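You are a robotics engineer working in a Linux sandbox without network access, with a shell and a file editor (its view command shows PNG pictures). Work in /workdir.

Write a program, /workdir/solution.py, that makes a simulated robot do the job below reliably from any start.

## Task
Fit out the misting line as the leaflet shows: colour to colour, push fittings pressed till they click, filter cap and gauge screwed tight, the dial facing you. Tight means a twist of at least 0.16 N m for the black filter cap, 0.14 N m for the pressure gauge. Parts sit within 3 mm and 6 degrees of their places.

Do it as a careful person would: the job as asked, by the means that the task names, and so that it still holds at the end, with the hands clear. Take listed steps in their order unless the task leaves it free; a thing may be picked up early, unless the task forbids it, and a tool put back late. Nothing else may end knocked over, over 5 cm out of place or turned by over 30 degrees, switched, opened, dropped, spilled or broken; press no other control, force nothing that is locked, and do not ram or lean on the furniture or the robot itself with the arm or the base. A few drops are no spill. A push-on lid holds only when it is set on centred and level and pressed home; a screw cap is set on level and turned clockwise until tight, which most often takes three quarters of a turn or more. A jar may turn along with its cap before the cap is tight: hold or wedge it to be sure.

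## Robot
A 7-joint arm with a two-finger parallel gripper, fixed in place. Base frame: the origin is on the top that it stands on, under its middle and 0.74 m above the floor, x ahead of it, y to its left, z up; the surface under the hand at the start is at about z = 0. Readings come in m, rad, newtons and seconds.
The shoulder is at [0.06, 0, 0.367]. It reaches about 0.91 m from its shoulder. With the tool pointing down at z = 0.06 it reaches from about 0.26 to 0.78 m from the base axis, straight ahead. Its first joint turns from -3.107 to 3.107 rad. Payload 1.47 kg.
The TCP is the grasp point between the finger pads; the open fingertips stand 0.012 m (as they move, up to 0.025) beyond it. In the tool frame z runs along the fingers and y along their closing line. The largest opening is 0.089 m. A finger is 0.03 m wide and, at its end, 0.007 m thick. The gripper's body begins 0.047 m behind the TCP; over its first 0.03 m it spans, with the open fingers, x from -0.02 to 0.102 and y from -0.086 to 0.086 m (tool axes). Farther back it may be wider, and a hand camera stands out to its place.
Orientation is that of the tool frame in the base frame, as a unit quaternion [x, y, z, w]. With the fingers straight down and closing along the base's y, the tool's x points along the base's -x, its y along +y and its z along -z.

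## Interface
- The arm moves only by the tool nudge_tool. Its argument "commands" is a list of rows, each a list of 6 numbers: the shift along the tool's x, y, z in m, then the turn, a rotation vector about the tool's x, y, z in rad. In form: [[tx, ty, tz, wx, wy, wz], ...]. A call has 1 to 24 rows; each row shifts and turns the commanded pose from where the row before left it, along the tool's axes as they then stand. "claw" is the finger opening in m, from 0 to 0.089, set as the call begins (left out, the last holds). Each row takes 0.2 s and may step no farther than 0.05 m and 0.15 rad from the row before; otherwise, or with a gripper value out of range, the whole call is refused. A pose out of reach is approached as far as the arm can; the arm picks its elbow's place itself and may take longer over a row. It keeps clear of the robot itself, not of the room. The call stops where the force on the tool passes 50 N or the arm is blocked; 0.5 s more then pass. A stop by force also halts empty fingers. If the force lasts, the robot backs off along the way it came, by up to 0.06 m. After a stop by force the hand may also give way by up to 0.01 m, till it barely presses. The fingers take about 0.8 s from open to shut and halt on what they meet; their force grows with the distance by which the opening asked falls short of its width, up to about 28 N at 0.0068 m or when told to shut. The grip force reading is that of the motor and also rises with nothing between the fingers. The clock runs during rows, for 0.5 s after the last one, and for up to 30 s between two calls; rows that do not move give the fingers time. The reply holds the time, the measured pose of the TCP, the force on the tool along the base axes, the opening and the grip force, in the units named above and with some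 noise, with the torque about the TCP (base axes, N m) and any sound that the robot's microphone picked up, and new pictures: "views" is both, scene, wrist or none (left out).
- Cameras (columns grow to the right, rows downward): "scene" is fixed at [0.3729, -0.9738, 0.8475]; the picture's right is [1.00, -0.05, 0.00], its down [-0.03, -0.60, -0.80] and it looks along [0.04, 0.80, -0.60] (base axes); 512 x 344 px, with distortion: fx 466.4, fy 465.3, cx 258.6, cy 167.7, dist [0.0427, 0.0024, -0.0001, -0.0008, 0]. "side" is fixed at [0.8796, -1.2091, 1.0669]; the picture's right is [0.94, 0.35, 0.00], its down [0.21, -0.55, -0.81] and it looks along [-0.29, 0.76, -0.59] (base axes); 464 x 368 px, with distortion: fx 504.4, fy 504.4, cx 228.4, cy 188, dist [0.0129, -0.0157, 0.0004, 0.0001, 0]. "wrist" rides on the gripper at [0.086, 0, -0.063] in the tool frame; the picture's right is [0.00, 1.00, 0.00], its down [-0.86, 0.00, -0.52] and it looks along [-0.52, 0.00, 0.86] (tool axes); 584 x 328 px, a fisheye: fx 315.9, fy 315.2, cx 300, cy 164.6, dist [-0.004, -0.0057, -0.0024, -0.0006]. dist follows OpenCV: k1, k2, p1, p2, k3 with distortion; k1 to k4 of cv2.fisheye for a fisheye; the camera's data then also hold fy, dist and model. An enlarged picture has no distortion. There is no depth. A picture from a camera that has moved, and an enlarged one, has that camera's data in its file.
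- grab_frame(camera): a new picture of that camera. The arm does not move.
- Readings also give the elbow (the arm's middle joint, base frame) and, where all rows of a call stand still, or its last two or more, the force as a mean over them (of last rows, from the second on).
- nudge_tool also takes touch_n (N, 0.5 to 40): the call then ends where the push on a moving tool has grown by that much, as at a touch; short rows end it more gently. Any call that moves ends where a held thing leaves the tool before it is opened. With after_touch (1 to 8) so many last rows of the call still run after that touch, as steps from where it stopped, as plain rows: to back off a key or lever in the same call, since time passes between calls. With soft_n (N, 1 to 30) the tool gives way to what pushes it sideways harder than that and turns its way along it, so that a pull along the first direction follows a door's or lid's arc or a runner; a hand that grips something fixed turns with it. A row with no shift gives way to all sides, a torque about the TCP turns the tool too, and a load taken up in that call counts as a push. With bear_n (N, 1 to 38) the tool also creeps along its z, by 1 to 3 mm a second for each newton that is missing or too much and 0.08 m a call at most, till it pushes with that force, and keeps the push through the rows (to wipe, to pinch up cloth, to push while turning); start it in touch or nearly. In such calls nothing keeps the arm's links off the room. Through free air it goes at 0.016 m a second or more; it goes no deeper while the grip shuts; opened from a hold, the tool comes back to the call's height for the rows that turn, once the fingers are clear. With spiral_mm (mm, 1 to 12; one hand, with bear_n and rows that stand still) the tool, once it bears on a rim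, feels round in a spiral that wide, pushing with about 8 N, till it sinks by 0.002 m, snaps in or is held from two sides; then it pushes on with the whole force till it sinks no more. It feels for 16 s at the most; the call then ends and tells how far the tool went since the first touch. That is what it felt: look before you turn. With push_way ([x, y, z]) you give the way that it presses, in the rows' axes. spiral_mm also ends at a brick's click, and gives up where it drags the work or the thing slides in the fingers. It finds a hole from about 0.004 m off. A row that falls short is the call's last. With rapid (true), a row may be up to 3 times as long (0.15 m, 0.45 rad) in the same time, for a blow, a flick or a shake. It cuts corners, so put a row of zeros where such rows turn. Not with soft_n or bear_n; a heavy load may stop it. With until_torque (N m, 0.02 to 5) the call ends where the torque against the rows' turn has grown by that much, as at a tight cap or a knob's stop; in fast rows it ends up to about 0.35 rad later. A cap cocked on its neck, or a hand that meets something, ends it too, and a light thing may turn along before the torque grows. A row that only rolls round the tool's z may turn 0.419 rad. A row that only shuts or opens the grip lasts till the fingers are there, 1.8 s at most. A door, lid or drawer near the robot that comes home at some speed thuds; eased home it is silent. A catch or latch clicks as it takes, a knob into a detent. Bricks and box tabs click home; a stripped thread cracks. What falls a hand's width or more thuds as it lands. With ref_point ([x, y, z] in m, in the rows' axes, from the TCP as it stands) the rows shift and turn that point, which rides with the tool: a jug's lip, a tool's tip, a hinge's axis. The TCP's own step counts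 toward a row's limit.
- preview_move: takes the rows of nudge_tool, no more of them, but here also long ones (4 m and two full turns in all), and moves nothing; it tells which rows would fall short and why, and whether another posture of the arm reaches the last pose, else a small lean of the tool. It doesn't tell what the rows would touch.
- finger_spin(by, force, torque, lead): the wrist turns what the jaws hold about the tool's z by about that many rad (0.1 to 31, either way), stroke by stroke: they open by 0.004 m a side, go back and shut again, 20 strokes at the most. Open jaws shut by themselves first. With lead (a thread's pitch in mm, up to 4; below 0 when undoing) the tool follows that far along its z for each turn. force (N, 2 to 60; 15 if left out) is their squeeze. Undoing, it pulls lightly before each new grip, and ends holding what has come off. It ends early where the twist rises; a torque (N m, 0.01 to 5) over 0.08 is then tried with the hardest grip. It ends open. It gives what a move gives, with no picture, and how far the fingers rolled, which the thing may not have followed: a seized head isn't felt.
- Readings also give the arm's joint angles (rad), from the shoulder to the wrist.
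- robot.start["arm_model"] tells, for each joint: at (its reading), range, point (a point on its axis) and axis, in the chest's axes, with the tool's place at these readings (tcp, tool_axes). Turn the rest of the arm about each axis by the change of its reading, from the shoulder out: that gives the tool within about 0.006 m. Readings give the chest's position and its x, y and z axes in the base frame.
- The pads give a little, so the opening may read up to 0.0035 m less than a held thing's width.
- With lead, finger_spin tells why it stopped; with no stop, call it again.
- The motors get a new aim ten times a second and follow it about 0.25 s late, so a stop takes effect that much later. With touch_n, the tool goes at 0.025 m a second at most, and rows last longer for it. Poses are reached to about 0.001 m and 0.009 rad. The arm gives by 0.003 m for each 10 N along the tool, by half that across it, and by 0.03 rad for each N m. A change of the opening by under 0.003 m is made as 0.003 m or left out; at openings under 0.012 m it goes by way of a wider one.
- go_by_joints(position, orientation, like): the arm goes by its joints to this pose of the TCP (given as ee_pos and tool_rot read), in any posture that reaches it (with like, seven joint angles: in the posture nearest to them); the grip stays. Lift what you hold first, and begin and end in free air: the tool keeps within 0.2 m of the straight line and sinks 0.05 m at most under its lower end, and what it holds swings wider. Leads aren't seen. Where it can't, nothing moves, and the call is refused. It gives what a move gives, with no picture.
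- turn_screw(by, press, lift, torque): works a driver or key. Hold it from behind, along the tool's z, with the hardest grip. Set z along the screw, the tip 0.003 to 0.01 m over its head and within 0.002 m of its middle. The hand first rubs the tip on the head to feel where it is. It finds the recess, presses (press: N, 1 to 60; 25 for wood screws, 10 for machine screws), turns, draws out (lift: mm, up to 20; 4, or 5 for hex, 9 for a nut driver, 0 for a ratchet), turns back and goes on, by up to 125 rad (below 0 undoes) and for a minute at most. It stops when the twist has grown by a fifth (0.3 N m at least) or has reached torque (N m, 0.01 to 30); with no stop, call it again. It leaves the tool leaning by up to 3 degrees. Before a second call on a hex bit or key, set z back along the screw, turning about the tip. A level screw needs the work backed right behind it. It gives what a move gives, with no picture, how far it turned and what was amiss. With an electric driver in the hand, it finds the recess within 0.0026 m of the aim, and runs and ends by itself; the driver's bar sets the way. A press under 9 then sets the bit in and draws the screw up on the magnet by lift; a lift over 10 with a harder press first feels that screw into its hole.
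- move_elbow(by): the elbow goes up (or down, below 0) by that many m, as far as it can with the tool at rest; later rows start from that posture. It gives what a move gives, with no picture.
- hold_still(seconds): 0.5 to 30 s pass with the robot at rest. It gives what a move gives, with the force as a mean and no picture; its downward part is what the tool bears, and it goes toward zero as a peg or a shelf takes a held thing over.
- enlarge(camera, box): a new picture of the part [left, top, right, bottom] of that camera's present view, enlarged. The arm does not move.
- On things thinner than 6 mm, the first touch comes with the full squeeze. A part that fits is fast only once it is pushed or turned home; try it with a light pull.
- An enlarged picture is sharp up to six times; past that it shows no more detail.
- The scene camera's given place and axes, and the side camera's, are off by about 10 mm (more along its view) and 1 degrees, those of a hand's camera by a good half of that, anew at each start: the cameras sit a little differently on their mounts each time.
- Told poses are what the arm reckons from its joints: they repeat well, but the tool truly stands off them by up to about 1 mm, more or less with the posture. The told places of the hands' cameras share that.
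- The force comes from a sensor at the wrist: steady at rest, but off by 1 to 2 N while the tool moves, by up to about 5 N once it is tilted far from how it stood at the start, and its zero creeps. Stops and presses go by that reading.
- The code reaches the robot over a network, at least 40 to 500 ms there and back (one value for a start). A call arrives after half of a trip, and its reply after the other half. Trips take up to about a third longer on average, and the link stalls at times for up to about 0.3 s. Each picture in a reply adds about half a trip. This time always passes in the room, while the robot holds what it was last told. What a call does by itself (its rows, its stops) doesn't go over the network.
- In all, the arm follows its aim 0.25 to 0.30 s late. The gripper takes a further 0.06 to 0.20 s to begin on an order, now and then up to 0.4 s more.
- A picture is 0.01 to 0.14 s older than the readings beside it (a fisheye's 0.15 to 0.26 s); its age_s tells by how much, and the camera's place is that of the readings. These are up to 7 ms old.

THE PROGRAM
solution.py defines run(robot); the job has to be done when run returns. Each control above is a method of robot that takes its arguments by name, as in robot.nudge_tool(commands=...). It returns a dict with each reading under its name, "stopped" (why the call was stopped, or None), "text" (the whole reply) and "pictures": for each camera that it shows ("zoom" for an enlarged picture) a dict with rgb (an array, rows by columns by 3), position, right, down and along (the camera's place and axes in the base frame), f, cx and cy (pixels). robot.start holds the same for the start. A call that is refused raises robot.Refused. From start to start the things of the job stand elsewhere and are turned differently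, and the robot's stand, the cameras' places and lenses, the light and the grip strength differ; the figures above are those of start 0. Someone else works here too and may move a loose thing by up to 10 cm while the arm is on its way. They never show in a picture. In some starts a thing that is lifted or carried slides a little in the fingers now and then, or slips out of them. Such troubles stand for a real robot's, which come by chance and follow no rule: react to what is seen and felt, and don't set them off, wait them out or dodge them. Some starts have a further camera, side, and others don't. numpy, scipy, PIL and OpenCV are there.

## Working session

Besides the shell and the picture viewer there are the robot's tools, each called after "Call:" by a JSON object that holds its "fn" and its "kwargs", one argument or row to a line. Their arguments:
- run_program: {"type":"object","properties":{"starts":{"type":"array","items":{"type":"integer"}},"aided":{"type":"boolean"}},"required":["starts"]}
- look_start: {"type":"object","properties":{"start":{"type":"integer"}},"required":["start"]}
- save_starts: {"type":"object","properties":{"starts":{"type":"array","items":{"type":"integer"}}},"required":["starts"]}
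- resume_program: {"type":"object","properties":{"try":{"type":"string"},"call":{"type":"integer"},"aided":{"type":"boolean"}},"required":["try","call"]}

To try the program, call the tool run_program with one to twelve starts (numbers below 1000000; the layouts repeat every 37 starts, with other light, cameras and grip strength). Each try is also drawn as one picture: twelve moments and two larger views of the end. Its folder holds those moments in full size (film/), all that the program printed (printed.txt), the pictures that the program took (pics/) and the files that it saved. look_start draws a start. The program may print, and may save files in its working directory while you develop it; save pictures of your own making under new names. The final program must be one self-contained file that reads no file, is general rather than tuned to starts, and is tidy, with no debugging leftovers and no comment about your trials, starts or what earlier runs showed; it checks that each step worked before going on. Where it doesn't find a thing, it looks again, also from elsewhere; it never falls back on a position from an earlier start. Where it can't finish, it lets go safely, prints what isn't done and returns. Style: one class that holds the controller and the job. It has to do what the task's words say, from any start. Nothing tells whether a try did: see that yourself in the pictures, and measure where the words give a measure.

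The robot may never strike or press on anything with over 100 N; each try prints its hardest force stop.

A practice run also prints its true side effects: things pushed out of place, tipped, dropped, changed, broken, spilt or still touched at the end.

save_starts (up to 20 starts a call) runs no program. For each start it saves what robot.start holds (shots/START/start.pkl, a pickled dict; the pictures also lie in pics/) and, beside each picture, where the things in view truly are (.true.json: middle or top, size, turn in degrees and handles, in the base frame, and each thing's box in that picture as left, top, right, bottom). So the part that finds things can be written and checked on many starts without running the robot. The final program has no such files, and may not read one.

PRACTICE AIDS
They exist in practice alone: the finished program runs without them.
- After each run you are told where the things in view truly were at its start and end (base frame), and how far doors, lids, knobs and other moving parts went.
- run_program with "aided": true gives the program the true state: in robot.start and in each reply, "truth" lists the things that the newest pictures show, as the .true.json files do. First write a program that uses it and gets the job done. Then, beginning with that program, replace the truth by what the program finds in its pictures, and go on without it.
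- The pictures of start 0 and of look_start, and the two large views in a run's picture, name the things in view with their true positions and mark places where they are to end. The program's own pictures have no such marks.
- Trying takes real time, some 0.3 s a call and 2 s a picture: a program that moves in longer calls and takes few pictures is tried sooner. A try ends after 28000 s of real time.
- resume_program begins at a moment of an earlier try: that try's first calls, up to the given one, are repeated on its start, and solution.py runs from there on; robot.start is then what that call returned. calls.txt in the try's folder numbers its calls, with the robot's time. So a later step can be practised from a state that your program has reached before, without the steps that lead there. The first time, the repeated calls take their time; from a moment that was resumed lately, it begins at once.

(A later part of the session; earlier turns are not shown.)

```bash
cd /workdir && cat src/g_fitter.py | sed -n 520,900p
```

```text
                for _ in range(3):
                    if self.rise(-1.5 * MM, touch_n=2):
                        break
                return self.let_go()
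        raise RuntimeError("there is no place to put it down")

    def sight_base(self, name):
        """How far the part's base stands from its noted place as the hand now reckons, measured from two sides."""
        base = PARTS[name].base
        shape, frame, others = SHAPES[base], self.places[base], self.things(base)
        points, spot = carry(frame, hull_points(shape)), top_of(base, frame)
        points = points[points[:, 2] > spot[2] - 0.012][::4]
        options, sights = [], []
        for offset in [np.zeros(3)] + [0.025 * heading(angle) for angle in spaced(0, 2 * np.pi, 0.8)]:
            tool = shift(offset) @ self.tool
            lens, load = self.lens_at(tool), placed(SHAPES[name], tool @ self.held.frame)
            screens = others + load + placed(hand_shape(round(self.held.width / MM)), tool)[:-2]
            shown = in_sight(points, lens.frame[:3, 3], screens) & framed(lens, project(lens, points), 10)
            joints, miss = moved_joints(self.joints, tool[None])
            if not offset.any() or (miss[0] < 1e-3 and self.gaps(joints, self.things())[0] > 6 * MM):
                options.append((shown.mean(), unit(lens.frame[:3, 3] - spot), tool))
        pair = max(itertools.combinations(options, 2), default=options,
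                   key=lambda two: np.sqrt(two[0][0] * two[1][0]) * (0.3 + angle_between(two[0][1], two[1][1])))
        for _, _, tool in pair:
            self.settle(tool, 3 * MM)
            view = self.zoom(spot - 5 * MM * UP, shape[0].half[0] + 0.012)
            if view:
                screens = others + placed(SHAPES[name], view.tool @ self.held.frame) + view.hand
                fit = best_fit(shape, [frame], view, screens, 4 * MM, UPRIGHT, np.eye(4))
                if fit.merit > 0.5:
                    frame, sights = fit.frame, sights + [(view, screens)]
        if len(sights) > 1:
            frame, _ = refine(shape, frame, sights, UPRIGHT)
        return top_of(base, frame) - spot

    def present(self, name):
        """Hold the part true just over its base. Returns False if the grip doesn't allow that."""
        part, held = PARTS[name], self.held
        goal = self.bring(self.line_table(name, [self.grasp()], 2.5 * MM), part.travel - part.rest + 0.018)
        if goal is None:
            return False
        held.drift = self.sight_base(name)
        entry = pose(goal[:3, :3], self.seat(name, part.travel)[:3, 3] + held.drift)
        for height, look in ((18, False), (11, True), (7, True), (4, False), (1.5, False)):
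            if look and self.inspect():
                raise RuntimeError("it has shifted in the fingers")
            self.approach(shift(0, 0, height * MM) @ entry @ inverse(held.frame), held.frame[:3, 3], touch_n=5)
        return True

    # ------------------------------------------------------------ fitting

    def proud(self, name):
        """How far a part, held or standing on its base, is above its seat."""
        frame = shift(-self.held.drift) @ self.tool @ self.held.frame if self.held else self.places[name]
        return frame[2, 3] - self.seat(name)[2, 3]

    def tare(self):
        """Note what the wrist reads with no load."""
        self.nudge([STILL] * 2)
        self.idle = self.wrench

    def push(self, most, depth):
        """Push straight down, giving way sideways, until a click, a force of most or that depth; then ease off."""
        clicks, deepest, free = self.clicks, self.tool[2, 3] - depth, 3
        for _ in range(60):
            force = (self.wrench - self.idle)[:3]
            if force[2] > most or self.clicks > clicks or self.tool[2, 3] < deepest + MM:
                break
            free = free + 1 if np.linalg.norm(force) < 1.2 else 0
            if free > 3:
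                self.rise(deepest - self.tool[2, 3], pace=1.5 * MM, touch_n=2)
                free = 0
            else:
                self.step(np.r_[0.15 * force[:2], -1])
        height = self.tool[2, 3]
        self.step((self.wrench - self.idle)[:3] * [0.15, 0.15, 0.28])
        return height

    def step(self, millimetres):
        """Shift the hand's aim along the base axes, and wait for a steady force."""
        self.nudge([np.r_[MM * millimetres @ self.tool[:3, :3], 0, 0, 0], STILL, STILL])

    def set_in(self, name):
        """Start the held part on its base and let go of it. After two misses it is put down for a new grip."""
        part, held = PARTS[name], self.held
        if held.misses > 1 or not self.present(name):
            self.put_down(self.layovers(name, self.line_table(name, grasps_of(name))))
            raise RuntimeError("it needs a new grip")
        held.misses, self.clicks = held.misses + 1, 0
        deep = part.rest + 2.5 * MM
        self.tare()
        self.push(7, self.proud(name) + 3 * MM)
        if self.proud(name) > (part.travel - 2 * MM if part.snaps else deep):
            self.nudge([STILL] * 3, bear_n=9, spiral_mm=2, push_way=floats(-self.tool[2, :3]))
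            self.nudge([STILL] * 2)
        if part.snaps and self.proud(name) > deep:
            self.push(19, self.proud(name) - part.rest + MM)
            self.inspect()
        proud, upright = self.proud(name), (self.tool @ held.frame)[2, 2] > 0.985
        if not self.clicks and not (upright and -2.5 * MM < proud < (part.travel - 3.5 * MM if part.snaps else deep)):
            self.rise(part.travel + 0.015)
            raise RuntimeError("it doesn't go in")
        self.let_go()
        self.note_seated(name, proud)
        self.fitted.append(name)

    def found_on_base(self, name):
        """Look whether a lost part has ended up on its base, and note it if so."""
        seat = self.seat(name, PARTS[name].rest)
        if self.look_at(top_of(name, seat), 0.24, 0.6):
            view = self.zoom(centre_of(name, seat), length_of(name) / 2 + 0.015)
            fit = best_fit(SHAPES[name], [guess for guess, _ in spun(seat)], view, self.things() + view.hand, 6 * MM,
                           STANDING, np.eye(4))
            if fit.merit > 0.6:
                self.places[name] = fit.frame
                self.note_seated(name, self.proud(name))
                self.fitted.append(name)
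        return name in self.fitted

    def note_seated(self, name, proud):
        self.places[name] = aimed(UP, self.places[name][:3, 0], self.seat(name, proud)[:3, 3])

    def over(self, name, height, x_axis):
        """The pose of the hand pointing down along a part's axis, at a height over its seat."""
        return aimed(-UP, x_axis, self.seat(name, height)[:3, 3])

    def turning_range(self, name, joints):
        """The span of the last joint, about its angle in joints, over which the open hand turns freely round a part."""
        rows, things = np.tile(joints, (59, 1)), self.things(name, PARTS[name].base)
        rows[:, 6] = angles = np.linspace(-2.9, 2.9, 59)
        frames = tool_frames(rows)
        blocked = angles[(hand_gaps(frames, WIDE, STAND + POST) < 0.005) | (hand_gaps(frames, WIDE, things, 2 * MM) < 0)
                         | (arm_gaps(rows, things) < 0.01)]
        below, above = blocked[blocked < joints[6]], blocked[blocked >= joints[6]]
        return np.array([below.max(initial=-3) + 0.1, above.min(initial=3) - 0.1])

    def hover(self, name, height, opening, angles):
        """Bring the hand over a part on its base, turned to the best of angles; an open hand needs room to turn."""
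        frames = np.array([self.over(name, height, heading(angle)) for angle in angles])
        things = self.things(name, PARTS[name].base)
        joints, cost = postures(frames, things, self.joints, 0.04)
        gaps = hand_gaps(frames, opening, things + STAND, 0.03)
        cost += np.where(gaps > 0, 3 * ramp(gaps, 0.03, 0), np.inf)
        for k in np.flatnonzero(np.isfinite(cost)) if opening else ():
            cost[k] += 4 * ramp(np.ptp(self.turning_range(name, joints[k])), 3.5, 1.5) ** 2
        if np.isinf(cost.min()):
            raise RuntimeError("the hand can't get over it")
        self.travel(shift(0, 0, 0.04) @ frames[cost.argmin()], joints[cost.argmin()])
        self.claw(opening)
        self.settle(frames[cost.argmin()], touch_n=6)

    def press(self, name, most):
        """Press on a part with the shut fingertips, and note how high it stands then."""
        home, gap = length_of(name) + finger_tip(0), max(self.proud(name), 0) + 4 * MM
        self.hover(name, home + gap, 0, spaced(0, 2 * np.pi, 0.4))
        self.tare()
        proud = self.push(most, gap + 6 * MM) - self.seat(name, home)[2, 3]
        self.note_seated(name, proud)
        self.rise(0.02)
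        if proud < -4 * MM:
            self.lose(name, "it has come off its base")

    def grip_height(self, name):
        return np.clip(self.proud(name), 0, PARTS[name].rest) + middle_of(name)[2] + 0.015

    def grip(self, name):
        """Shut the fingers on the cap or the gauge from above."""
        self.settle(self.over(name, self.grip_height(name), self.tool[:3, 0]), touch_n=6)
        self.tare()
        self.claw(0)
        if self.opening < 0.014:
            self.lose(name, "it has come off its base")

    def regrip(self, name, way):
        """Open the fingers, wind back and grip again, to turn clockwise (way 1) or the other way (way -1).

        The gauge's rim is gripped only to bring its faces within reach.
        Returns the angle of the last joint that ends the stroke.
        """
        first, last = self.turning_range(name, self.joints)[::way]
        if name == "gauge":
            faces = self.joints[6] + bearing(self.tool[:3, 0]) - bearing(self.places[name][:3, 1])
            lead = way * (faces - first) % np.pi
            if abs(last - first) - lead > 0.4 or lead < np.pi / 2:
                first += way * lead
            else:
                first += way * (lead - np.pi / 2)
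                last = first + way * min(way * (last - first), np.pi - lead + 0.2)
        if way * (last - first) < 0.15:
            raise RuntimeError("the hand has no room to turn")
        angle = first - self.joints[6]
        count = int(abs(angle) / 0.4) + 1
        self.claw(WIDE)
        self.nudge([[0, 0, 0, 0, 0, angle / count]] * count + [STILL])
        self.grip(name)
        return last

    def roll(self, name, angle, lead, **options):
        """Turn the gripped part slowly, clockwise from above if the angle is positive, and sink by lead each turn."""
        count, before = int(abs(angle) / 0.1) + 1, self.tool
        row = np.array([0, 0, lead / (2 * np.pi), 0, 0, 1])
        stopped = self.nudge([row * angle / count] * count + [STILL] * 2, **options)
        turned = wrap(bearing(before[:3, 0]) - bearing(self.tool[:3, 0]))
        self.places[name] = self.places[name] @ screw(-row * turned)
        return stopped

    def askew(self):
        """By how much the gauge has to turn clockwise for its dial to face the front."""
        return wrap(bearing(self.places["gauge"][:3, 0]) - bearing(self.line[:3, 1]))

    def sight_dial(self):
        """Hover over the gauge with the camera on its face or back, and note which way it is turned."""
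        for _ in range(3):
            frame = self.places["gauge"]
            self.hover("gauge", self.grip_height("gauge"), WIDE, bearing(frame[:3, 0]) + np.array([0, np.pi]))
            view = self.zoom(carry(frame, middle_of("gauge")), 0.036)
            fit = best_fit(SHAPES["gauge"], [guess for guess, _ in spun(frame)], view,
                           self.things("gauge") + view.hand, 3 * MM, STANDING, np.eye(4))
            found = fit.frame if fit.merit > 0.4 else frame
            back = found[:3, 0] * np.sign(found[:3, 0] @ self.tool[:3, 0])
            self.places["gauge"] = aimed(UP, -back if dial_marks(view, found) > 0.04 else back, frame[:3, 3])
            if abs(back @ frame[:3, 0]) > 0.9:
                return

    def loosen(self, name):
        """Grip a started part and turn it back, pulling lightly, until its thread lets it be lifted a little."""
        last = self.regrip(name, -1)
        for count in range(1, 50):
            if not self.rise(4 * MM, touch_n=6):
                return self.note_seated(name, PARTS[name].rest)
            if self.joints[6] - last < 0.1:
                last = self.regrip(name, -1)
            self.step(1.2 * UP)
            self.roll(name, -min(0.2 * count, self.joints[6] - last, 2), PARTS[name].lead, until_torque=0.2)
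        raise RuntimeError("its thread doesn't let go")

    def restart(self):
        """Press the lifted part down until its thread catches."""
        self.tare()
        self.push(7, 0.012)

    def face_dial(self):
        """The gauge comes tight as it stood when its thread caught, so lift it, turn it to the front and set it in."""
        for _ in range(7):
            self.loosen("gauge")
            error = wrap(bearing(self.tool[:3, 0]) - bearing(self.places["gauge"][:3, 0]))
            self.places["gauge"] = self.places["gauge"] @ turn(wrap(4 * error) / 4 * UP)
            for _ in range(4):
                low, high = self.turning_range("gauge", self.joints) - self.joints[6]
                angle = self.askew() - self.dial_allowance
                if abs(angle) < 0.02 or (angle < 0 or angle > high + 0.1) and low > -0.05:
                    break
                self.roll("gauge", np.clip(angle - 2 * np.pi * (angle > high + 0.1), max(low, -2), 2), 0)
            self.restart()
            if abs(self.askew() - self.dial_allowance) < 0.03:
                return
        raise RuntimeError("the dial can't be turned to the front")

    def screw_in(self, name):
        """Screw a started part in, stroke by stroke, and tighten it in small steps. A second go begins afresh."""
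        if name == "gauge":
            self.sight_dial()
        else:
            self.hover(name, self.grip_height(name), WIDE, spaced(0, 2 * np.pi, 0.53))
        try:
            if name == "gauge":
                self.face_dial()
            elif self.wound:
                self.loosen(name)
                self.restart()
            self.wound = True
            last, torque, careful, snug = self.regrip(name, 1), 0, 0, 0
            while self.proud(name) > -3 * PARTS[name].lead:
                if last - self.joints[6] < 0.1 or self.short:
                    last = self.regrip(name, 1)
                if careful > 0:
                    stopped = self.roll(name, 0.04 if torque < 0.2 else 0.015, PARTS[name].lead)
                else:
                    stopped = self.roll(name, min(last - self.joints[6], 2), PARTS[name].lead, until_torque=0.1)
                torque = (self.wrench - self.idle)[5]
                careful, snug = 4 if stopped or torque > 0.06 else careful - 1, snug + (torque > 0.2)
                if torque > TIGHT or snug > 25:
                    return
            raise RuntimeError("it doesn't come tight")
        finally:
            self.claw(WIDE)
            self.rise(0.04)

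    def fasten(self, name):
        """Make a started part fast, and check that it is home."""
        part = PARTS[name]
        if part.lead:
            self.screw_in(name)
        self.press(name, 44 if part.snaps and not self.clicks else 6)
        if self.proud(name) > 2.2 * MM or (part.snaps and not self.clicks):
            raise RuntimeError("it isn't home")
        self.note_seated(name, 0)
        if name == "gauge":
            self.sight_dial()
            if abs(self.askew()) > 0.08:
                self.dial_allowance -= self.askew() * (abs(self.askew()) < 0.25)
                raise RuntimeError("its dial doesn't face the front")

    def fit(self, name):
        """Take a part from wherever it is to its place, trying again after mishaps. Returns whether it is fast."""
        self.last_seen, self.mishaps, self.tried_grasps, self.wound = None, 0, [], False
        for _ in range(50):
            try:
                if name in self.fitted:
                    self.fasten(name)
                    return True
                if self.held:
                    self.set_in(name)
                elif name in self.places:
                    self.fetch(name)
                elif not self.search([name], self.last_seen) and not self.found_on_base(name):
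                    raise RuntimeError("it is not to be seen")
            except (RuntimeError, self.robot.Refused) as mishap:
                print(f"{name}: {mishap}")
                self.mishaps += 1
                if self.mishaps > 11:
                    break
        return False

    def take_stock(self):
        """Find the line, calibrate the camera on it and look for the parts. Returns whether the line was found."""
        for _ in range(3):
            try:
                self.survey()
                self.calibrate()
            except (RuntimeError, self.robot.Refused) as mishap:
                print(mishap)
                continue
            self.search(list(PARTS))
            self.unseen = []
            return True
        return False

    def withdraw(self):
        """Put down whatever is held and lift the hand clear."""
        with suppress(RuntimeError, self.robot.Refused):
            if self.held:
                name = self.held.name
                self.put_down([twin for rest in self.resting_places(name) for twin in twins(name, rest)])
        with suppress(RuntimeError, self.robot.Refused):
            if self.held:
                self.rise(-self.tool[2, 3], pace=2 * MM, touch_n=3)
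                self.let_go()
            self.rise(0.1, touch_n=10)

    def work(self):
        """Fit the parts in their order. Returns the names of those that are not fitted."""
        left = list(PARTS)
        if self.take_stock():
            while left and self.fit(left[0]):
                left.pop(0)
        self.withdraw()
        return left


def run(robot):
    left = Fitter(robot).work()
    print("Not fitted: " + ", ".join(left) if left else "The misting line is fitted out.")
```

```bash
cd /workdir && cat src/e_robot.py src/f_grasps.py
```

```text
# ---------------------------------------------------------------- the robot

FULL_OPENING = 0.089
JOINT_POINTS = np.array([[60, 0, 367], [60, 0, 367], [60, 0, 660], [112.5, 0, 660], [35, 0, 1002.5], [35, 0, 1002.5],
                         [-41, 0, 1099.5], [-41, 0, 1249.3]]) * MM
JOINT_RANGES = np.array([[-3.05, 3.05], [-2.02, 2.05], [-3.05, 3.05], [-0.05, 3.15], [-3.05, 3.05], [-1.65, 3.1],
                         [-3.05, 3.05]])
# Balls round the links of the upright arm: the joint that carries it, middle and radius in mm.
ARM_BALLS = np.array([
    (1, 60, 0, 367, 68), (1, 60, 80, 367, 60), (1, 60, 70, 450, 62), (1, 60, 0, 510, 56), (2, 70, 0, 590, 56),
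    (2, 112, 0, 660, 60), (3, 112, -70, 660, 55), (3, 55, -60, 710, 55), (3, 35, -5, 780, 52), (4, 35, 0, 840, 48),
    (4, 35, -25, 895, 48), (4, 35, -45, 950, 46), (4, 35, -60, 1002, 46), (5, 35, 25, 1002, 52), (5, -41, 0, 970, 46),
    (5, -5, 0, 1005, 48), (5, -41, 0, 1040, 44), (6, -41, 0, 1085, 44)])
HAND_BALLS = np.array([(0, 0, -110, 52), (0, 0, -55, 52), (0, 0, 0, 35), (92, 0, -76, 24)])
STAND = [block((-125, -125, 0), (145, 215, 100)), lathe([(100, 0, "any"), (100, 66, "any"), (430, 66, "any"),
                                                         (430, 0, "any")], shift(0.06, 0, 0), 20)]
POST = [block((-125, 145, 100), (-65, 205, 1000), step=100)]
MOUNT = pose(np.c_[[0, 1, 0], [-0.8556, 0, -0.5177], [-0.5177, 0, 0.8556]], (0.0855, 0, -0.063))


def knuckle_swing(opening):
    return np.arcsin((35.465 - (88.9 - opening / MM) / 2) / 55)


def finger_tip(opening):
    """How far the fingertips stand beyond the TCP."""
    return (55 * np.cos(knuckle_swing(opening)) - 30) * MM


@lru_cache(None)
def hand_shape(opening_mm):
    """The hand in the tool frame; the finger ends come first."""
    half, tip = opening_mm / 2, finger_tip(opening_mm * MM) / MM
    swing = knuckle_swing(opening_mm * MM)
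    shape = [block((-15.5, s * half, tip - 21), (15.5, s * (half + 7), tip), step=4) for s in (1, -1)]
    for s in (1, -1):
        knuckle = shift(0, s * 0.035, -0.091) @ turn(-s * swing * EAST)
        shape += [block((-15.5, s * half, tip - 40), (15.5, s * (half + 14), tip - 21), step=6),
                  block((-16, s * half, tip - 55), (16, s * (half + 22), tip - 39), step=7),
                  block((-16, s * (half + 5), tip - 69), (16, s * (half + 33), tip - 52), step=8),
                  block((-7, s * -6, 0), (7, s * 24, 48), frame=knuckle)]
    return shape + [
        block((-24, -53, -80), (24, 53, -47)), block((-32, -53, -115), (32, 53, -80), step=14),
        block((-39, -50, -150), (39, 50, -115), step=14), block((-61, -22, -130), (-36, 22, -73), step=14),
        block((-14, -14, -30), (14, 14, 0), frame=MOUNT), block((-7, 0, -28), (7, 85, -12), frame=MOUNT)]


@lru_cache(None)
def hand_points(opening_mm):
    """Points on the hand, and the margin that each keeps for the coarseness of the model."""
    ends, rest = hull_points(hand_shape(opening_mm)[:2]), hull_points(hand_shape(opening_mm)[2:])
    return np.vstack([ends, rest]), np.r_[np.zeros(len(ends)), 4 * MM * ramp(rest[:, 2], 0, -0.06)]


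def hand_gaps(frames, opening, obstacles, reach=0.015):
    """How far the hand, at each of frames, keeps off the obstacles."""
    points, margins = hand_points(round(opening / MM))
    return (distance(obstacles, carry_each(frames, points), reach + 4 * MM) - margins).min(1)


def link_frames(joints):
    """For rows of joint angles: the turn and the joint point of every link, then those of the tool."""
    rot, point = np.tile(np.eye(3), (len(joints), 1, 1)), np.tile(JOINT_POINTS[0], (len(joints), 1))
    rots, points = [], []
    for j, angle in enumerate(joints.T[..., None]):
        a, b = ((0, 1), (2, 0))[j % 2]
        cos, sin, first, second, rot = np.cos(angle), np.sin(angle), rot[..., a], rot[..., b], rot.copy()
        rot[..., a], rot[..., b] = cos * first + sin * second, cos * second - sin * first
        rots.append(rot)
        points.append(point)
        point = point + rot @ (JOINT_POINTS[j + 1] - JOINT_POINTS[j])
    return np.stack(rots + [rot * [-1, -1, 1]], 1), np.stack(points + [point], 1)


def tool_frames(joints):
    rots, points = link_frames(np.atleast_2d(joints))
    frames = np.tile(np.eye(4), (len(rots), 1, 1))
    frames[:, :3, :3], frames[:, :3, 3] = rots[:, -1], points[:, -1]
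    return frames


def jacobians(rots, points):
    axes = np.stack([rots[:, j, :, 2 - j % 2] for j in range(7)], 1)
    return np.concatenate([np.cross(axes, points[:, -1:] - points[:, :-1]), axes], 2).transpose(0, 2, 1)


def arm_balls(rots, points):
    link = ARM_BALLS[:, 0]
    return points[:, link] + np.einsum("nbij,bj->nbi", rots[:, link], ARM_BALLS[:, 1:4] * MM - JOINT_POINTS[link])


def solve_joints(frames, joints, rounds=30, relax=1.0):
    """Joint angles that bring the tool to frames, starting from joints, and what each misses by."""
    joints, scale = np.array(joints, float), np.repeat([1, 0.3], 3)
    for left in range(rounds, -1, -1):
        rots, points = link_frames(joints)
        spin = Rotation.from_matrix(frames[:, :3, :3] @ rots[:, -1].transpose(0, 2, 1)).as_rotvec()
        error = np.c_[frames[:, :3, 3] - points[:, -1], spin] * scale
        if not left:
            return joints, np.linalg.norm(error, axis=1)
        jacobian = jacobians(rots, points) * scale[:, None]
        drift = np.clip(joints, *(JOINT_RANGES.T + [[0.4], [-0.4]])) - joints
        drift[:, 2] -= 0.1 * joints[:, 2]
        drift *= 0.5 * relax * (left > 6)
        push = np.linalg.solve(jacobian @ jacobian.transpose(0, 2, 1) + 1e-4 * np.eye(6),
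                               error[..., None] - jacobian @ drift[..., None])
        step = drift + (jacobian.transpose(0, 2, 1) @ push)[..., 0]
        joints += step / np.maximum(1, 2 * abs(step).max(1, keepdims=True))
        if relax:
            joints[:, ::2] = wrap(joints[:, ::2])
        joints[:, 1::2] = np.clip(joints[:, 1::2], *JOINT_RANGES[1::2].T)


def moved_joints(joints, frames):
    """Joint angles at frames that lie near the tool's pose at joints, without a change of posture."""
    return solve_joints(frames, np.broadcast_to(joints, (len(frames), 7)), 12, 0)


def arm_gaps(joints, obstacles):
    """How far the arm's links keep off the obstacles, the bench, the robot's stand and the robot itself."""
    rots, points = link_frames(joints)
    balls, radii = arm_balls(rots, points), ARM_BALLS[:, 4] * MM
    hand = HAND_BALLS[:, :3] * MM @ rots[:, -1].transpose(0, 2, 1) + points[:, -1:]
    room = np.minimum(distance(obstacles + STAND, balls[:, 8:], 0.12), balls[:, 8:, 2]) - radii[8:]
    post = distance(POST, balls, 0.12) - radii - 0.015
    wrist = np.linalg.norm(balls[:, 11:, None] - balls[:, None, :5], axis=3) - radii[11:, None] - radii[:5]
    folded = np.linalg.norm(hand[:, :, None] - balls[:, None, :12], axis=3) - HAND_BALLS[:, 3:] * MM - radii[:12]
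    return np.min([gaps.reshape(len(joints), -1).min(1) for gaps in (room, post, wrist, folded)], axis=0)


def strain(joints, obstacles):
    """The cost of postures: near joint limits, stretched out, twisted or close to something."""
    margins = np.minimum(joints - JOINT_RANGES[:, 0], JOINT_RANGES[:, 1] - joints) + [0, 0, 0, 0.04, 0, 0, 0]
    gaps = arm_gaps(joints, obstacles)
    cost = (ramp(margins, 0.5, 0.1).sum(1) + 1.5 * ramp(gaps, 0.05, 0.01) + ramp(joints[:, 3], 0.8, 0.3)
            + ramp(joints[:, 1], -0.7, -1.3) + 0.15 * abs(joints[:, 2]) + 0.1 * abs(joints[:, 4]))
    return np.where((margins.min(1) > 0.12) & (gaps > 0.01) & (joints[:, 3] > 0.3), cost, np.inf)


def postures(frames, obstacles, now, hover=0.0):
    """The best joint angles for each of frames and their cost, infinite if none allow the tool to rise by hover."""
    seeds = np.array([(-0.7 * swing, 0.2, swing, 1.9, roll, 1, 0)
                      for swing in (-0.8, 0, 0.8) for roll in (-1.5, 0, 1.5, 3)])
    wrists = carry_each(frames, -0.25 * UP[None])[:, 0]
    seeds = seeds + np.arctan2(wrists[:, 1], wrists[:, 0] - JOINT_POINTS[0, 0])[:, None, None] * np.eye(7)[0]
    joints, miss = solve_joints(np.repeat(frames, seeds.shape[1], 0), seeds.reshape(-1, 7))
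    cost = np.where(miss < 1e-3, strain(joints, obstacles) + 0.04 * abs(joints - now).sum(1), np.inf)
    best = cost.reshape(len(frames), -1).argmin(1) + np.arange(len(frames)) * seeds.shape[1]
    above, miss = solve_joints(shift(0, 0, hover) @ frames, joints[best], 8, 0)
    return joints[best], np.where((miss < 1e-3) & np.isfinite(strain(above, obstacles)), cost[best], np.inf)


# ---------------------------------------------------------------- grasps

PITCHES = np.radians(np.arange(-165, 181, 15))
BENCH = [block((-2000, -2000, -100), (2000, 2000, 0), step=2000)]


def pinches(name):
    """Ways to pinch a part: closing direction, middle and half length of the line of touch, width, cost."""
    ways = []
    for low, high, radius, cost in PARTS[name].bands:
        touch = 8 * EAST if low == high else (high - low) / 2 * UP
        ways.append((NORTH, (low + high) / 2 * UP * MM, touch * MM, 2 * radius * MM, cost))
    if name == "gauge":
        ways += [(np.array([0, np.cos(a), np.sin(a)]), middle_of(name), 8 * MM * EAST, 44 * MM, 0.5)
                 for a in (-0.8, -0.4, 0.4, 0.8)]
    elif length_of(name) < 0.07:
        ways.append((UP, middle_of(name), 4 * MM * EAST, length_of(name), 0.8))
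    return ways


@lru_cache(None)
def grasps_of(name):
    """Tool poses in the part's frame at which the pads hold it and the hand touches it nowhere else."""
    found = []
    for way, (closing, middle, touch, width, cost) in enumerate(pinches(name)):
        tip, line = finger_tip(width), middle + np.linspace(-1, 1, 17)[:, None] * touch
        points, margins = hand_points(round(width / MM))
        for index, pitch in enumerate(PITCHES):
            base = pose(pos=middle) @ turn(pitch * closing) @ pose(np.c_[-EAST, closing, np.cross(closing, EAST)])
            for side, depth in itertools.product((0, -4, 4, -8, 8, -11, 11), (3, 4.5, 6, 8, 10, 13)):
                frame = base @ shift(side * MM, 0, depth * MM - tip)
                local = carry(inverse(frame), line)
                inside = np.minimum(15 * MM - abs(local[:, 0]), tip - local[:, 2])
                held = np.mean(inside > 1.5 * MM) * 2 * np.linalg.norm(touch)
                if held > 5 * MM and inside.max() > 3.5 * MM and (
                        distance(SHAPES[name], carry(frame, points), 5 * MM) - margins).min() > -0.7 * MM:
                    price = cost + ramp(held, 0.013, 0.004) + 0.6 * ramp(inside.mean(), 0.008, 0.001) + 0.01 * abs(side)
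                    found += [SimpleNamespace(frame=frame, width=width, opening=min(width + slack, FULL_OPENING),
                                              cost=price + extra, family=way * len(PITCHES) + index)
                              for slack, extra in ((14 * MM, 0), (7 * MM, 0.5), (4 * MM, 1.3))]
    return sorted(found, key=lambda grasp: grasp.cost)


def like(name, frame, other):
    """A part's pose, turned about the part's own axis to match another one if that makes no difference."""
    return frame if name == "gauge" else aimed(frame[:3, 2], other[:3, 0], frame[:3, 3])


def spun(frame):
    """A pose turned every way about its axis, at no cost."""
    return [(frame @ turn(roll * UP), 0) for roll in np.arange(24) * np.pi / 12]


def twins(name, frame):
    """Poses in which a resting part looks the same, each with the cost of gripping it that way."""
    axis = frame[:3, 2]
    if name == "gauge":
        return [(frame @ turn(roll * UP), 0) for roll in (0, np.pi)]
    if abs(axis[2]) > 0.7:
        return spun(frame)
    return [(aimed(axis, UP, frame[:3, 3]) @ turn((roll + lean) * UP), 2 * abs(lean))
            for roll in (0, np.pi) for lean in (0, -0.25, 0.25, -0.5, 0.5)]


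def stances(name, grasps, poses, obstacles, supports, now, hover):
    """What each grasp costs at each of a part's poses, which come with costs of their own.

    The table holds lower bounds from the arm's postures. Its function best(g) also weighs how close
    the hand comes to things, and gives the least cost of grasp g and the index of that pose.
    """
    frames = np.array([frame for frame, _ in poses]) @ np.array([grasp.frame for grasp in grasps])[:, None]
    corners = np.array([[(x, side * (grasp.width / 2 + 7 * MM), finger_tip(grasp.width))
                         for x in (-15.5 * MM, 15.5 * MM) for side in (1, -1)] for grasp in grasps])
    low = np.einsum("gpj,gcj->gpc", frames[:, :, 2, :3], corners).min(2) + frames[:, :, 2, 3]
    usable = (low > 1.3 * MM) & (frames[:, :, 2, 3] - 0.15 * frames[:, :, 2, 2] > 0.06) & (frames[:, :, 2, 2] < 0.15)
    bounds, joints = np.full(usable.shape, np.inf), np.zeros(usable.shape + (7,))
    rows, columns = np.nonzero(usable)
    if len(rows):
        families = np.array([grasp.family for grasp in grasps])
        _, first, group = np.unique(families[rows] * len(poses) + columns, return_index=True, return_inverse=True)
        samples = frames[rows[first], columns[first]]
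        angles, cost = postures(samples, obstacles, now, hover)
        cost += 0.6 * np.arccos(np.clip(-samples[:, 2, 2], -1, 1)) ** 2 + 0.3 * ramp(samples[:, 2, 0], 0, -1)
        bounds[rows, columns], joints[rows, columns] = cost[group], angles[group]
        bounds += [cost for _, cost in poses]

    @lru_cache(None)
    def best(g):
        least = (np.inf, None)
        for p in np.argsort(bounds[g]):
            if bounds[g, p] >= least[0] - 0.1:
                break
            cost = bounds[g, p] + crowding(frames[g, p], grasps[g], obstacles + STAND, supports,
                                           placed(SHAPES[name], poses[p][0]))
            least = (cost, p) if cost < least[0] else least
        return least

    return SimpleNamespace(bounds=bounds, frames=frames, joints=joints, best=best)


def crowding(frame, grasp, obstacles, supports, own):
    """The cost of how close the hand comes to obstacles as it comes down to frame and shuts.

    The supports of the part, and its own solids, may be passed closely.
    """
    frames = np.array([shift(0, 0, height) @ frame for height in (0, 0.008, 0.02, 0.035)])
    if min(hand_gaps(frames[:1], opening, supports, 2 * MM)[0] for opening in (grasp.opening, grasp.width)) < 1.2 * MM:
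        return np.inf
    gap = min(hand_gaps(frames[:1], grasp.width, obstacles)[0], hand_gaps(frames, grasp.opening, obstacles).min())
    if gap < MM or hand_gaps(frames[1:], grasp.opening, own, 2 * MM).min() < 0:
        return np.inf
    return 0.5 * ramp(gap, 0.015, 0.005) + 1.5 * ramp(gap, 0.005, 0.001)


def cheapest(grasps, *tables, patience=150):
    """The grasp that costs least over the tables, as far as patience goes after the first: its cost and index."""
    bounds = np.array([grasp.cost for grasp in grasps]) + sum(table.bounds.min(1) for table in tables)
    least = (np.inf, None)
    for g in np.argsort(bounds):
        patience -= least[1] is not None
        if bounds[g] >= least[0] - 0.1 or patience < 0:
            break
        cost = grasps[g].cost
        for table in tables:
            cost += table.best(g)[0] if cost < least[0] else 0
        least = (cost, g) if cost < least[0] else least
    return least


def sweeps(body, obstacles):
    """Ways to slide the points of body into the open with the shut fingertips: tool poses, strokes and costs."""
    tips, middle, found = hull_points(hand_shape(0)[:2]), (body.min(0) + body.max(0)) / 2 * [1, 1, 0], []
    leans = [0 * UP] + [lean * heading(side) for lean in (0.4, 0.8) for side in spaced(0, 2 * np.pi, 1.1)]
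    heights = (body[:, 2].min() + 2.5 * MM, max(body[:, 2].max() - 0.012, BOARD[0].bounds[1, 2] + 1.5 * MM))
    for angle in spaced(0, 2 * np.pi, 0.4):
        ahead = heading(angle)
        room = distance(obstacles, body + np.linspace(0.005, 0.06, 12)[:, None, None] * ahead, 0.04).min(1)
        for height, lean, quarter in itertools.product(heights, leans, range(4)) if room.min() > -1.5 * MM else ():
            frame = aimed(lean - UP, heading(angle + quarter * np.pi / 2))
            points = carry(frame, tips)
            low = points[points[:, 2] < points[:, 2].min() + 6 * MM]
            foot = np.r_[low[:, :2].mean(0), low[:, 2].min()]
            back = ((body[body[:, 2] > height] - middle) @ ahead).min() - ((low - foot) @ ahead).max() - 3 * MM
            frame = shift(middle + back * ahead + height * UP - foot) @ frame
            moves = [0 * UP, 0.02 * UP, 0.03 * ahead, 0.06 * ahead]
            gap = hand_gaps(np.array([shift(move) @ frame for move in moves]), 0, obstacles).min()
            if gap > MM and np.ptp(low[low[:, 2] < foot[2] + 2 * MM], axis=0).max() > 0.01:
                cost = 6 * ramp(room[-1], 0.04, 0) + ramp(gap, 0.008, 0) + np.linalg.norm(lean) + 100 * height
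                found.append((frame, 0.06 * ahead, cost))
    return [np.array([option[k] for option in found]) for k in range(3)]
```

```bash
cd /workdir && cat src/a_head.py src/c_models.py
```

```text
"""Fit out the misting line in the order of the leaflet.

Every thing is modelled as a few turned or box-shaped solids. The models serve to
measure poses in enlarged wrist pictures and to keep the arm clear of the bench.
Poses are 4 x 4 matrices in the base frame, lengths are metres unless marked mm.
"""
import itertools
from contextlib import suppress
from functools import lru_cache
from types import SimpleNamespace

import cv2
import numpy as np
from scipy.spatial import ConvexHull
from scipy.spatial.transform import Rotation

MM = 0.001
EAST, NORTH, UP = np.eye(3)


# ---------------------------------------------------------------- poses

def unit(v):
    return v / np.maximum(np.linalg.norm(v, axis=-1, keepdims=True), 1e-12)


def pose(rot=np.eye(3), pos=(0, 0, 0)):
    out = np.eye(4)
    out[:3, :3], out[:3, 3] = rot, pos
    return out


def shift(*pos):
    return pose(pos=np.ravel(pos))


def turn(rotvec):
    return pose(Rotation.from_rotvec(rotvec).as_matrix())


def screw(step):
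    """The pose of three shifts and a rotation vector."""
    return shift(step[:3]) @ turn(step[3:])


def inverse(frame):
    return pose(frame[:3, :3].T, -frame[:3, 3] @ frame[:3, :3])


def carry(frame, points):
    return np.asarray(points) @ frame[:3, :3].T + frame[:3, 3]


def carry_each(frames, points):
    return points @ frames[:, :3, :3].transpose(0, 2, 1) + frames[:, None, :3, 3]


def level_pose(x, y, angle):
    return shift(x, y, 0) @ turn(angle * UP)


def about(point, rotvec):
    """The motion that turns space about a point."""
    return shift(point) @ turn(rotvec) @ shift(-np.asarray(point))


def twist(frame):
    """The inverse of screw."""
    return np.r_[frame[:3, 3], Rotation.from_matrix(frame[:3, :3]).as_rotvec()]


def differ(first, second, length, angle):
    """Whether two poses lie more than a length or an angle apart."""
    step = twist(inverse(first) @ second)
    return np.linalg.norm(step[:3]) > length or np.linalg.norm(step[3:]) > angle


def aimed(z, x_hint, pos=(0, 0, 0)):
    """A pose with the given z axis and its x axis as near to x_hint as can be."""
    z = unit(np.asarray(z, float))
    x = x_hint - z * (z @ x_hint)
    x = unit(x if np.linalg.norm(x) > 1e-6 else np.cross(z, np.roll(x_hint, 1)))
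    return pose(np.c_[x, np.cross(z, x), z], pos)


def heading(angle):
    return np.array([np.cos(angle), np.sin(angle), 0])


def bearing(v):
    return np.arctan2(v[1], v[0])


def angle_between(a, b):
    return np.arccos(np.clip(a @ b, -1, 1))


def wrap(angle):
    return (angle + np.pi) % (2 * np.pi) - np.pi


def ramp(value, low, high):
    return np.clip((value - low) / (high - low), 0, 1)


def spaced(low, high, step):
    """The middles of equal pieces of an interval, none longer than step."""
    count = max(1, int(np.ceil(abs(high - low) / step)))
    return low + (high - low) * (np.arange(count) + 0.5) / count


# ---------------------------------------------------------------- the things

PAINTS = ("any", "blue", "yellow", "green", "red", "orange", "brass", "black", "grey", "white")
COLOURS, RISER_LENGTHS = ("blue", "yellow", "green"), (74, 94, 114)
ALONG_X = turn(np.pi / 2 * NORTH)


def riser(c, length):
    top = length - 11
    return [lathe([(0, 0, c), (0, 5, c), (1, 6, c), (13, 6, c), (13, 9, c), (18, 9, c), (19, 8, c), (19, 7, c),
                   (top - 5, 7, c), (top - 4, 8.5, c), (top - 1, 8.5, c), (top, 7.5, c), (top, 5, c),
                   (length - 1, 5, c), (length, 4, c), (length, 0, c)])]


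def valve(c):
    k = "black"
    return [lathe([(10, 0, k), (10, 5.3, k), (1.2, 5.3, k), (0, 6.5, k), (0, 10.5, k), (11.5, 10.5, c), (11.5, 11, c),
                   (13.5, 13, c), (26, 13, c), (28, 11, c), (28, 4, k), (36, 4, k), (37, 3, k), (37, 0, k)])]


def nozzle(c):
    w = "white"
    return [lathe([(10, 0, "any"), (10, 4.3, "any"), (1.2, 4.3, c), (0, 5.5, c), (0, 9, c), (16, 9, c), (21, 3, c),
                   (21, 1.5, "any"), (26, 1.5, w), (26, 2, w), (29, 7.5, w), (31, 7.5, w), (31, 0, w)], step=1.5)]


def port(paint, top):
    return [lathe([(top - 15, 0, "any"), (top - 15, 11.5, paint), (top, 11.5, paint), (top, 7.5, paint),
                   (top - 1.2, 6.3, "any"), (top - 13, 6.3, "any"), (top - 13, 0, "any")], step=1.5)]


SHAPES = {
    "screen": [lathe([(0, 0, "orange"), (0, 14, "orange"), (1, 15, "orange"), (9, 15, "orange"), (9, 14.2, "grey"),
                      (57, 14.2, "orange"), (57, 15, "orange"), (65, 15, "orange"), (66, 14, "orange"),
                      (66, 0, "orange")], step=2.5)],
    "cap": [lathe([(27, 0, "black"), (27, 24, "black"), (0, 24, "black"), (0, 28, "black"), (31, 28, "black"),
                   (32, 27, "black"), (32, 0, "black")], step=3)],
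    "gauge": [lathe([(0, 0, "brass"), (0, 5, "brass"), (1, 6, "brass"), (12, 6, "brass"), (12, 8.8, "brass"),
                     (20, 8.8, "brass"), (20, 5, "brass"), (27, 5, "brass"), (27, 0, "brass")], step=1.5),
              lathe([(-9, 0, "white"), (-9, 19.7, "black"), (-7, 22, "black"), (7, 22, "black"), (9, 20, "black"),
                     (9, 0, "black")], shift(0, 0, 48 * MM) @ ALONG_X, 2.5)],
    "knob": [lathe([(12, 0, "any"), (12, 4.8, "any"), (1.2, 4.8, "red"), (0, 6, "red"), (0, 11, "red"),
                    (13.5, 11, "red"), (13.5, 18.2, "red"), (23, 18.2, "red"), (25, 16, "red"), (25, 0, "red")])],
    "bung": [lathe([(0, 0, "white"), (0, 5, "white"), (1, 6, "white"), (12, 6, "white"), (12, 10, "white"),
                    (13, 11, "white"), (25, 11, "white"), (26, 10, "white"), (26, 0, "white")], step=1.5)],
}
for colour, length in zip(COLOURS, RISER_LENGTHS):
    SHAPES.update({colour + " riser": riser(colour, length), colour + " valve": valve(colour),
                   colour + " nozzle": nozzle(colour)})

# The line's frame: origin on the bench under the blue port, x towards the bung, y towards the leaflet.
BOWL_X, TAP_X, GAUGE_X, BUNG_X, PORT_PITCH, PORT_TOP = -195, -130, -65, 160, 55, 66
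PORTS = {"bowl": BOWL_X, "tap": TAP_X, "brass port": GAUGE_X, "blue port": 0, "yellow port": PORT_PITCH,
         "green port": 2 * PORT_PITCH, "grey port": BUNG_X}
SHAPES.update({paint + " port": port(paint, PORT_TOP) for paint in COLOURS + ("brass", "grey")})
SHAPES["tap"] = [lathe([(17, 0, "any"), (17, 15, "brass"), (57, 15, "brass"), (58, 14, "brass"), (58, 4.5, "brass"),
                        (68, 4.5, "brass"), (69, 3.5, "brass"), (69, 0, "brass")], step=1.5)]
SHAPES["bowl"] = [lathe([(12, 0, "any"), (12, 28, "grey"), (63, 28, "grey"), (63, 23.5, "grey"), (75, 23.5, "grey"),
                         (75, 17.5, "grey"), (73, 15.5, "any"), (22, 15.5, "any"), (22, 0, "any")])]


def rod(x0, x1, radius, paint):
    return lathe([(x0, 0, paint), (x0, radius, paint), (x1, radius, paint), (x1, 0, paint)],
                 shift(0, 0, 32 * MM) @ ALONG_X, 5)


PIPE = [rod(-172, 176, 13.5, "grey"), rod(176, 190, 16, "black"), rod(-257, -222, 9, "brass")]
CLAMPS = [solid for x in (-97, 27.5, 135) for solid in (rod(x - 5, x + 5, 16, "black"),
                                                      block((x - 5, -19, 12), (x + 5, 19, 34), "black"))]
BOARD = [block((-250, -42, 0), (195, 42, 12), step=20)]

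# The leaflet's frame: origin at the middle of its foot, y towards its back.
SHEET = turn(-0.47 * EAST)
LEAFLET = [block((-212, -2, 0), (212, 40, 299), frame=SHEET, step=20), block((-212, 40, 0), (212, 195, 70), step=50)]
HOLDER, HOLDER_FLOOR = [block((-70, -28, 0), (150, 28, 22))], 9 * MM
# Kept clear, in the line's frame: the bung's stand past the bowl and the wall behind the leaflet.
SURROUNDS = [block((-357, -57, 0), (-303, -3, 21)), block((-1500, 470, 0), (1500, 600, 1500), step=500)]


def part(x, seat, rest, rim, base, paint, bands, lead=0, snaps=True):
    """A part's place on the line, in mm: its foot when home, when set in by hand and when it meets its base.

    bands are where it is pinched (low, high, radius, cost); lead is the pitch of its thread, if it has one.
    """
    return SimpleNamespace(seat=shift(x * MM, 0, seat * MM), rest=(rest - seat) * MM, travel=(rim - seat) * MM,
                           base=base, paint=paint, bands=bands, lead=lead * MM, snaps=snaps and not lead)


PARTS = {
    "screen": part(BOWL_X, 22, 22, 75, "bowl", "orange", [(57, 65, 15, 0)], snaps=False),
    "cap": part(BOWL_X, 63, 72, 88, "bowl", "black", [(8, 31, 28.5, 0)], 3),
    "gauge": part(GAUGE_X, 54, 58, PORT_TOP, "brass port", "black", [(48, 48, 22, 0), (12, 20, 8.8, 1)], 1.33),
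    "knob": part(TAP_X, 58, 59, 69, "tap", "red", [(13.5, 23, 18.5, 0)]),
    "bung": part(BUNG_X, 54, 55, PORT_TOP, "grey port", "white", [(13, 25, 11.3, 0)]),
}
LINES = [(c, i * PORT_PITCH, n, PORT_TOP - 13 + n) for i, (c, n) in enumerate(zip(COLOURS, RISER_LENGTHS))]
PARTS.update({c + " riser": part(x, top - n, top - n + 1, PORT_TOP, c + " port", c, [(n - 40, n - 17, 7, 0)])
              for c, x, n, top in LINES})
PARTS.update({c + " valve": part(x, top - 11, top - 10, top, c + " riser", c, [(13.5, 26, 13, 0)])
              for c, x, n, top in LINES})
PARTS.update({c + " nozzle": part(x, top + 17, top + 19, top + 26, c + " valve", c, [(0, 16, 9, 0)])
              for c, x, n, top in LINES})


def middle_of(name):
    return SHAPES[name][-1].bounds.mean(0)


def length_of(name):
    return SHAPES[name][-1].bounds[1, 2]


def centre_of(name, frame):
    return carry(frame, length_of(name) / 2 * UP)


def top_of(name, frame):
    return carry(frame, length_of(name) * UP)


def lowest(name, frame):
    return carry(frame, hull_points(SHAPES[name]))[:, 2].min()


def rest_slopes(name):
    """The angles of a turned part's axis over the floor when it lies on a flank."""
    section = SHAPES[name][0].section
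    corners = section[ConvexHull(section).vertices]
    slopes = {0.0}
    for first, last in zip(corners, np.roll(corners, -1, 0)):
        run = (last - first) * np.sign(last - first)[0]
        feet = sorted(([first, last] - np.array([length_of(name) / 2, 0])) @ unit(run))
        if run[0] > 5 * MM and min(first[1], last[1]) > 0 and feet[0] < 3 * MM and feet[1] > -3 * MM:
            slopes.add(round(bearing(run), 1) and bearing(run))
    return slopes


@lru_cache(None)
def rest_poses(name):
    """The ways in which a part can rest on the bench, with its middle over the origin."""
    slopes = [0] if name == "gauge" else rest_slopes(name)
    turns = [aimed(heading(angle) + np.tan(slope) * UP, UP)
             for slope in slopes for angle in spaced(0, 2 * np.pi, 0.011 / length_of(name))]
    if name == "gauge":
        turns += [rot @ turn(np.pi * UP) for rot in turns]
    else:
        turns += [np.eye(4)] + ([] if name == "screen" else [turn(np.pi * EAST)])
    frames = [rot @ shift(-middle_of(name)) for rot in turns]
    frames = [shift(0, 0, -lowest(name, frame)) @ frame for frame in frames]
    return frames + ([shift(0, 0, HOLDER_FLOOR)] if "riser" in name else [])


def in_holder(name, frame):
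    return "riser" in name and frame[2, 2] > 0.9 and frame[2, 3] > HOLDER_FLOOR / 2


TILTS = np.array(list(itertools.product(np.linspace(-0.42, 0.42, 13), np.linspace(-0.42, 0.42, 13), [0])))


def settled(name, frame, steps):
    """The pose that a part takes when it is let down, from a rest pose, onto the bench and low boxes on it."""
    def lifts(frames):
        points = carry_each(frames, hull_points(SHAPES[name])[::3])
        ground = [step.bounds[1, 2] * (distance([step], points * [1, 1, 0] + MM * UP, MM) < 0) for step in steps]
        return (np.max(ground, axis=0) - points[..., 2]).max(1)

    if in_holder(name, frame) or lifts(frame[None])[0] < MM:
        return frame
    frames = np.array([about(centre_of(name, frame), tilt) @ frame for tilt in TILTS])
    heights = lifts(frames)
    best = np.argmin(heights + 2 * MM * np.linalg.norm(TILTS, axis=1))
    return shift(0, 0, heights[best]) @ frames[best]
```

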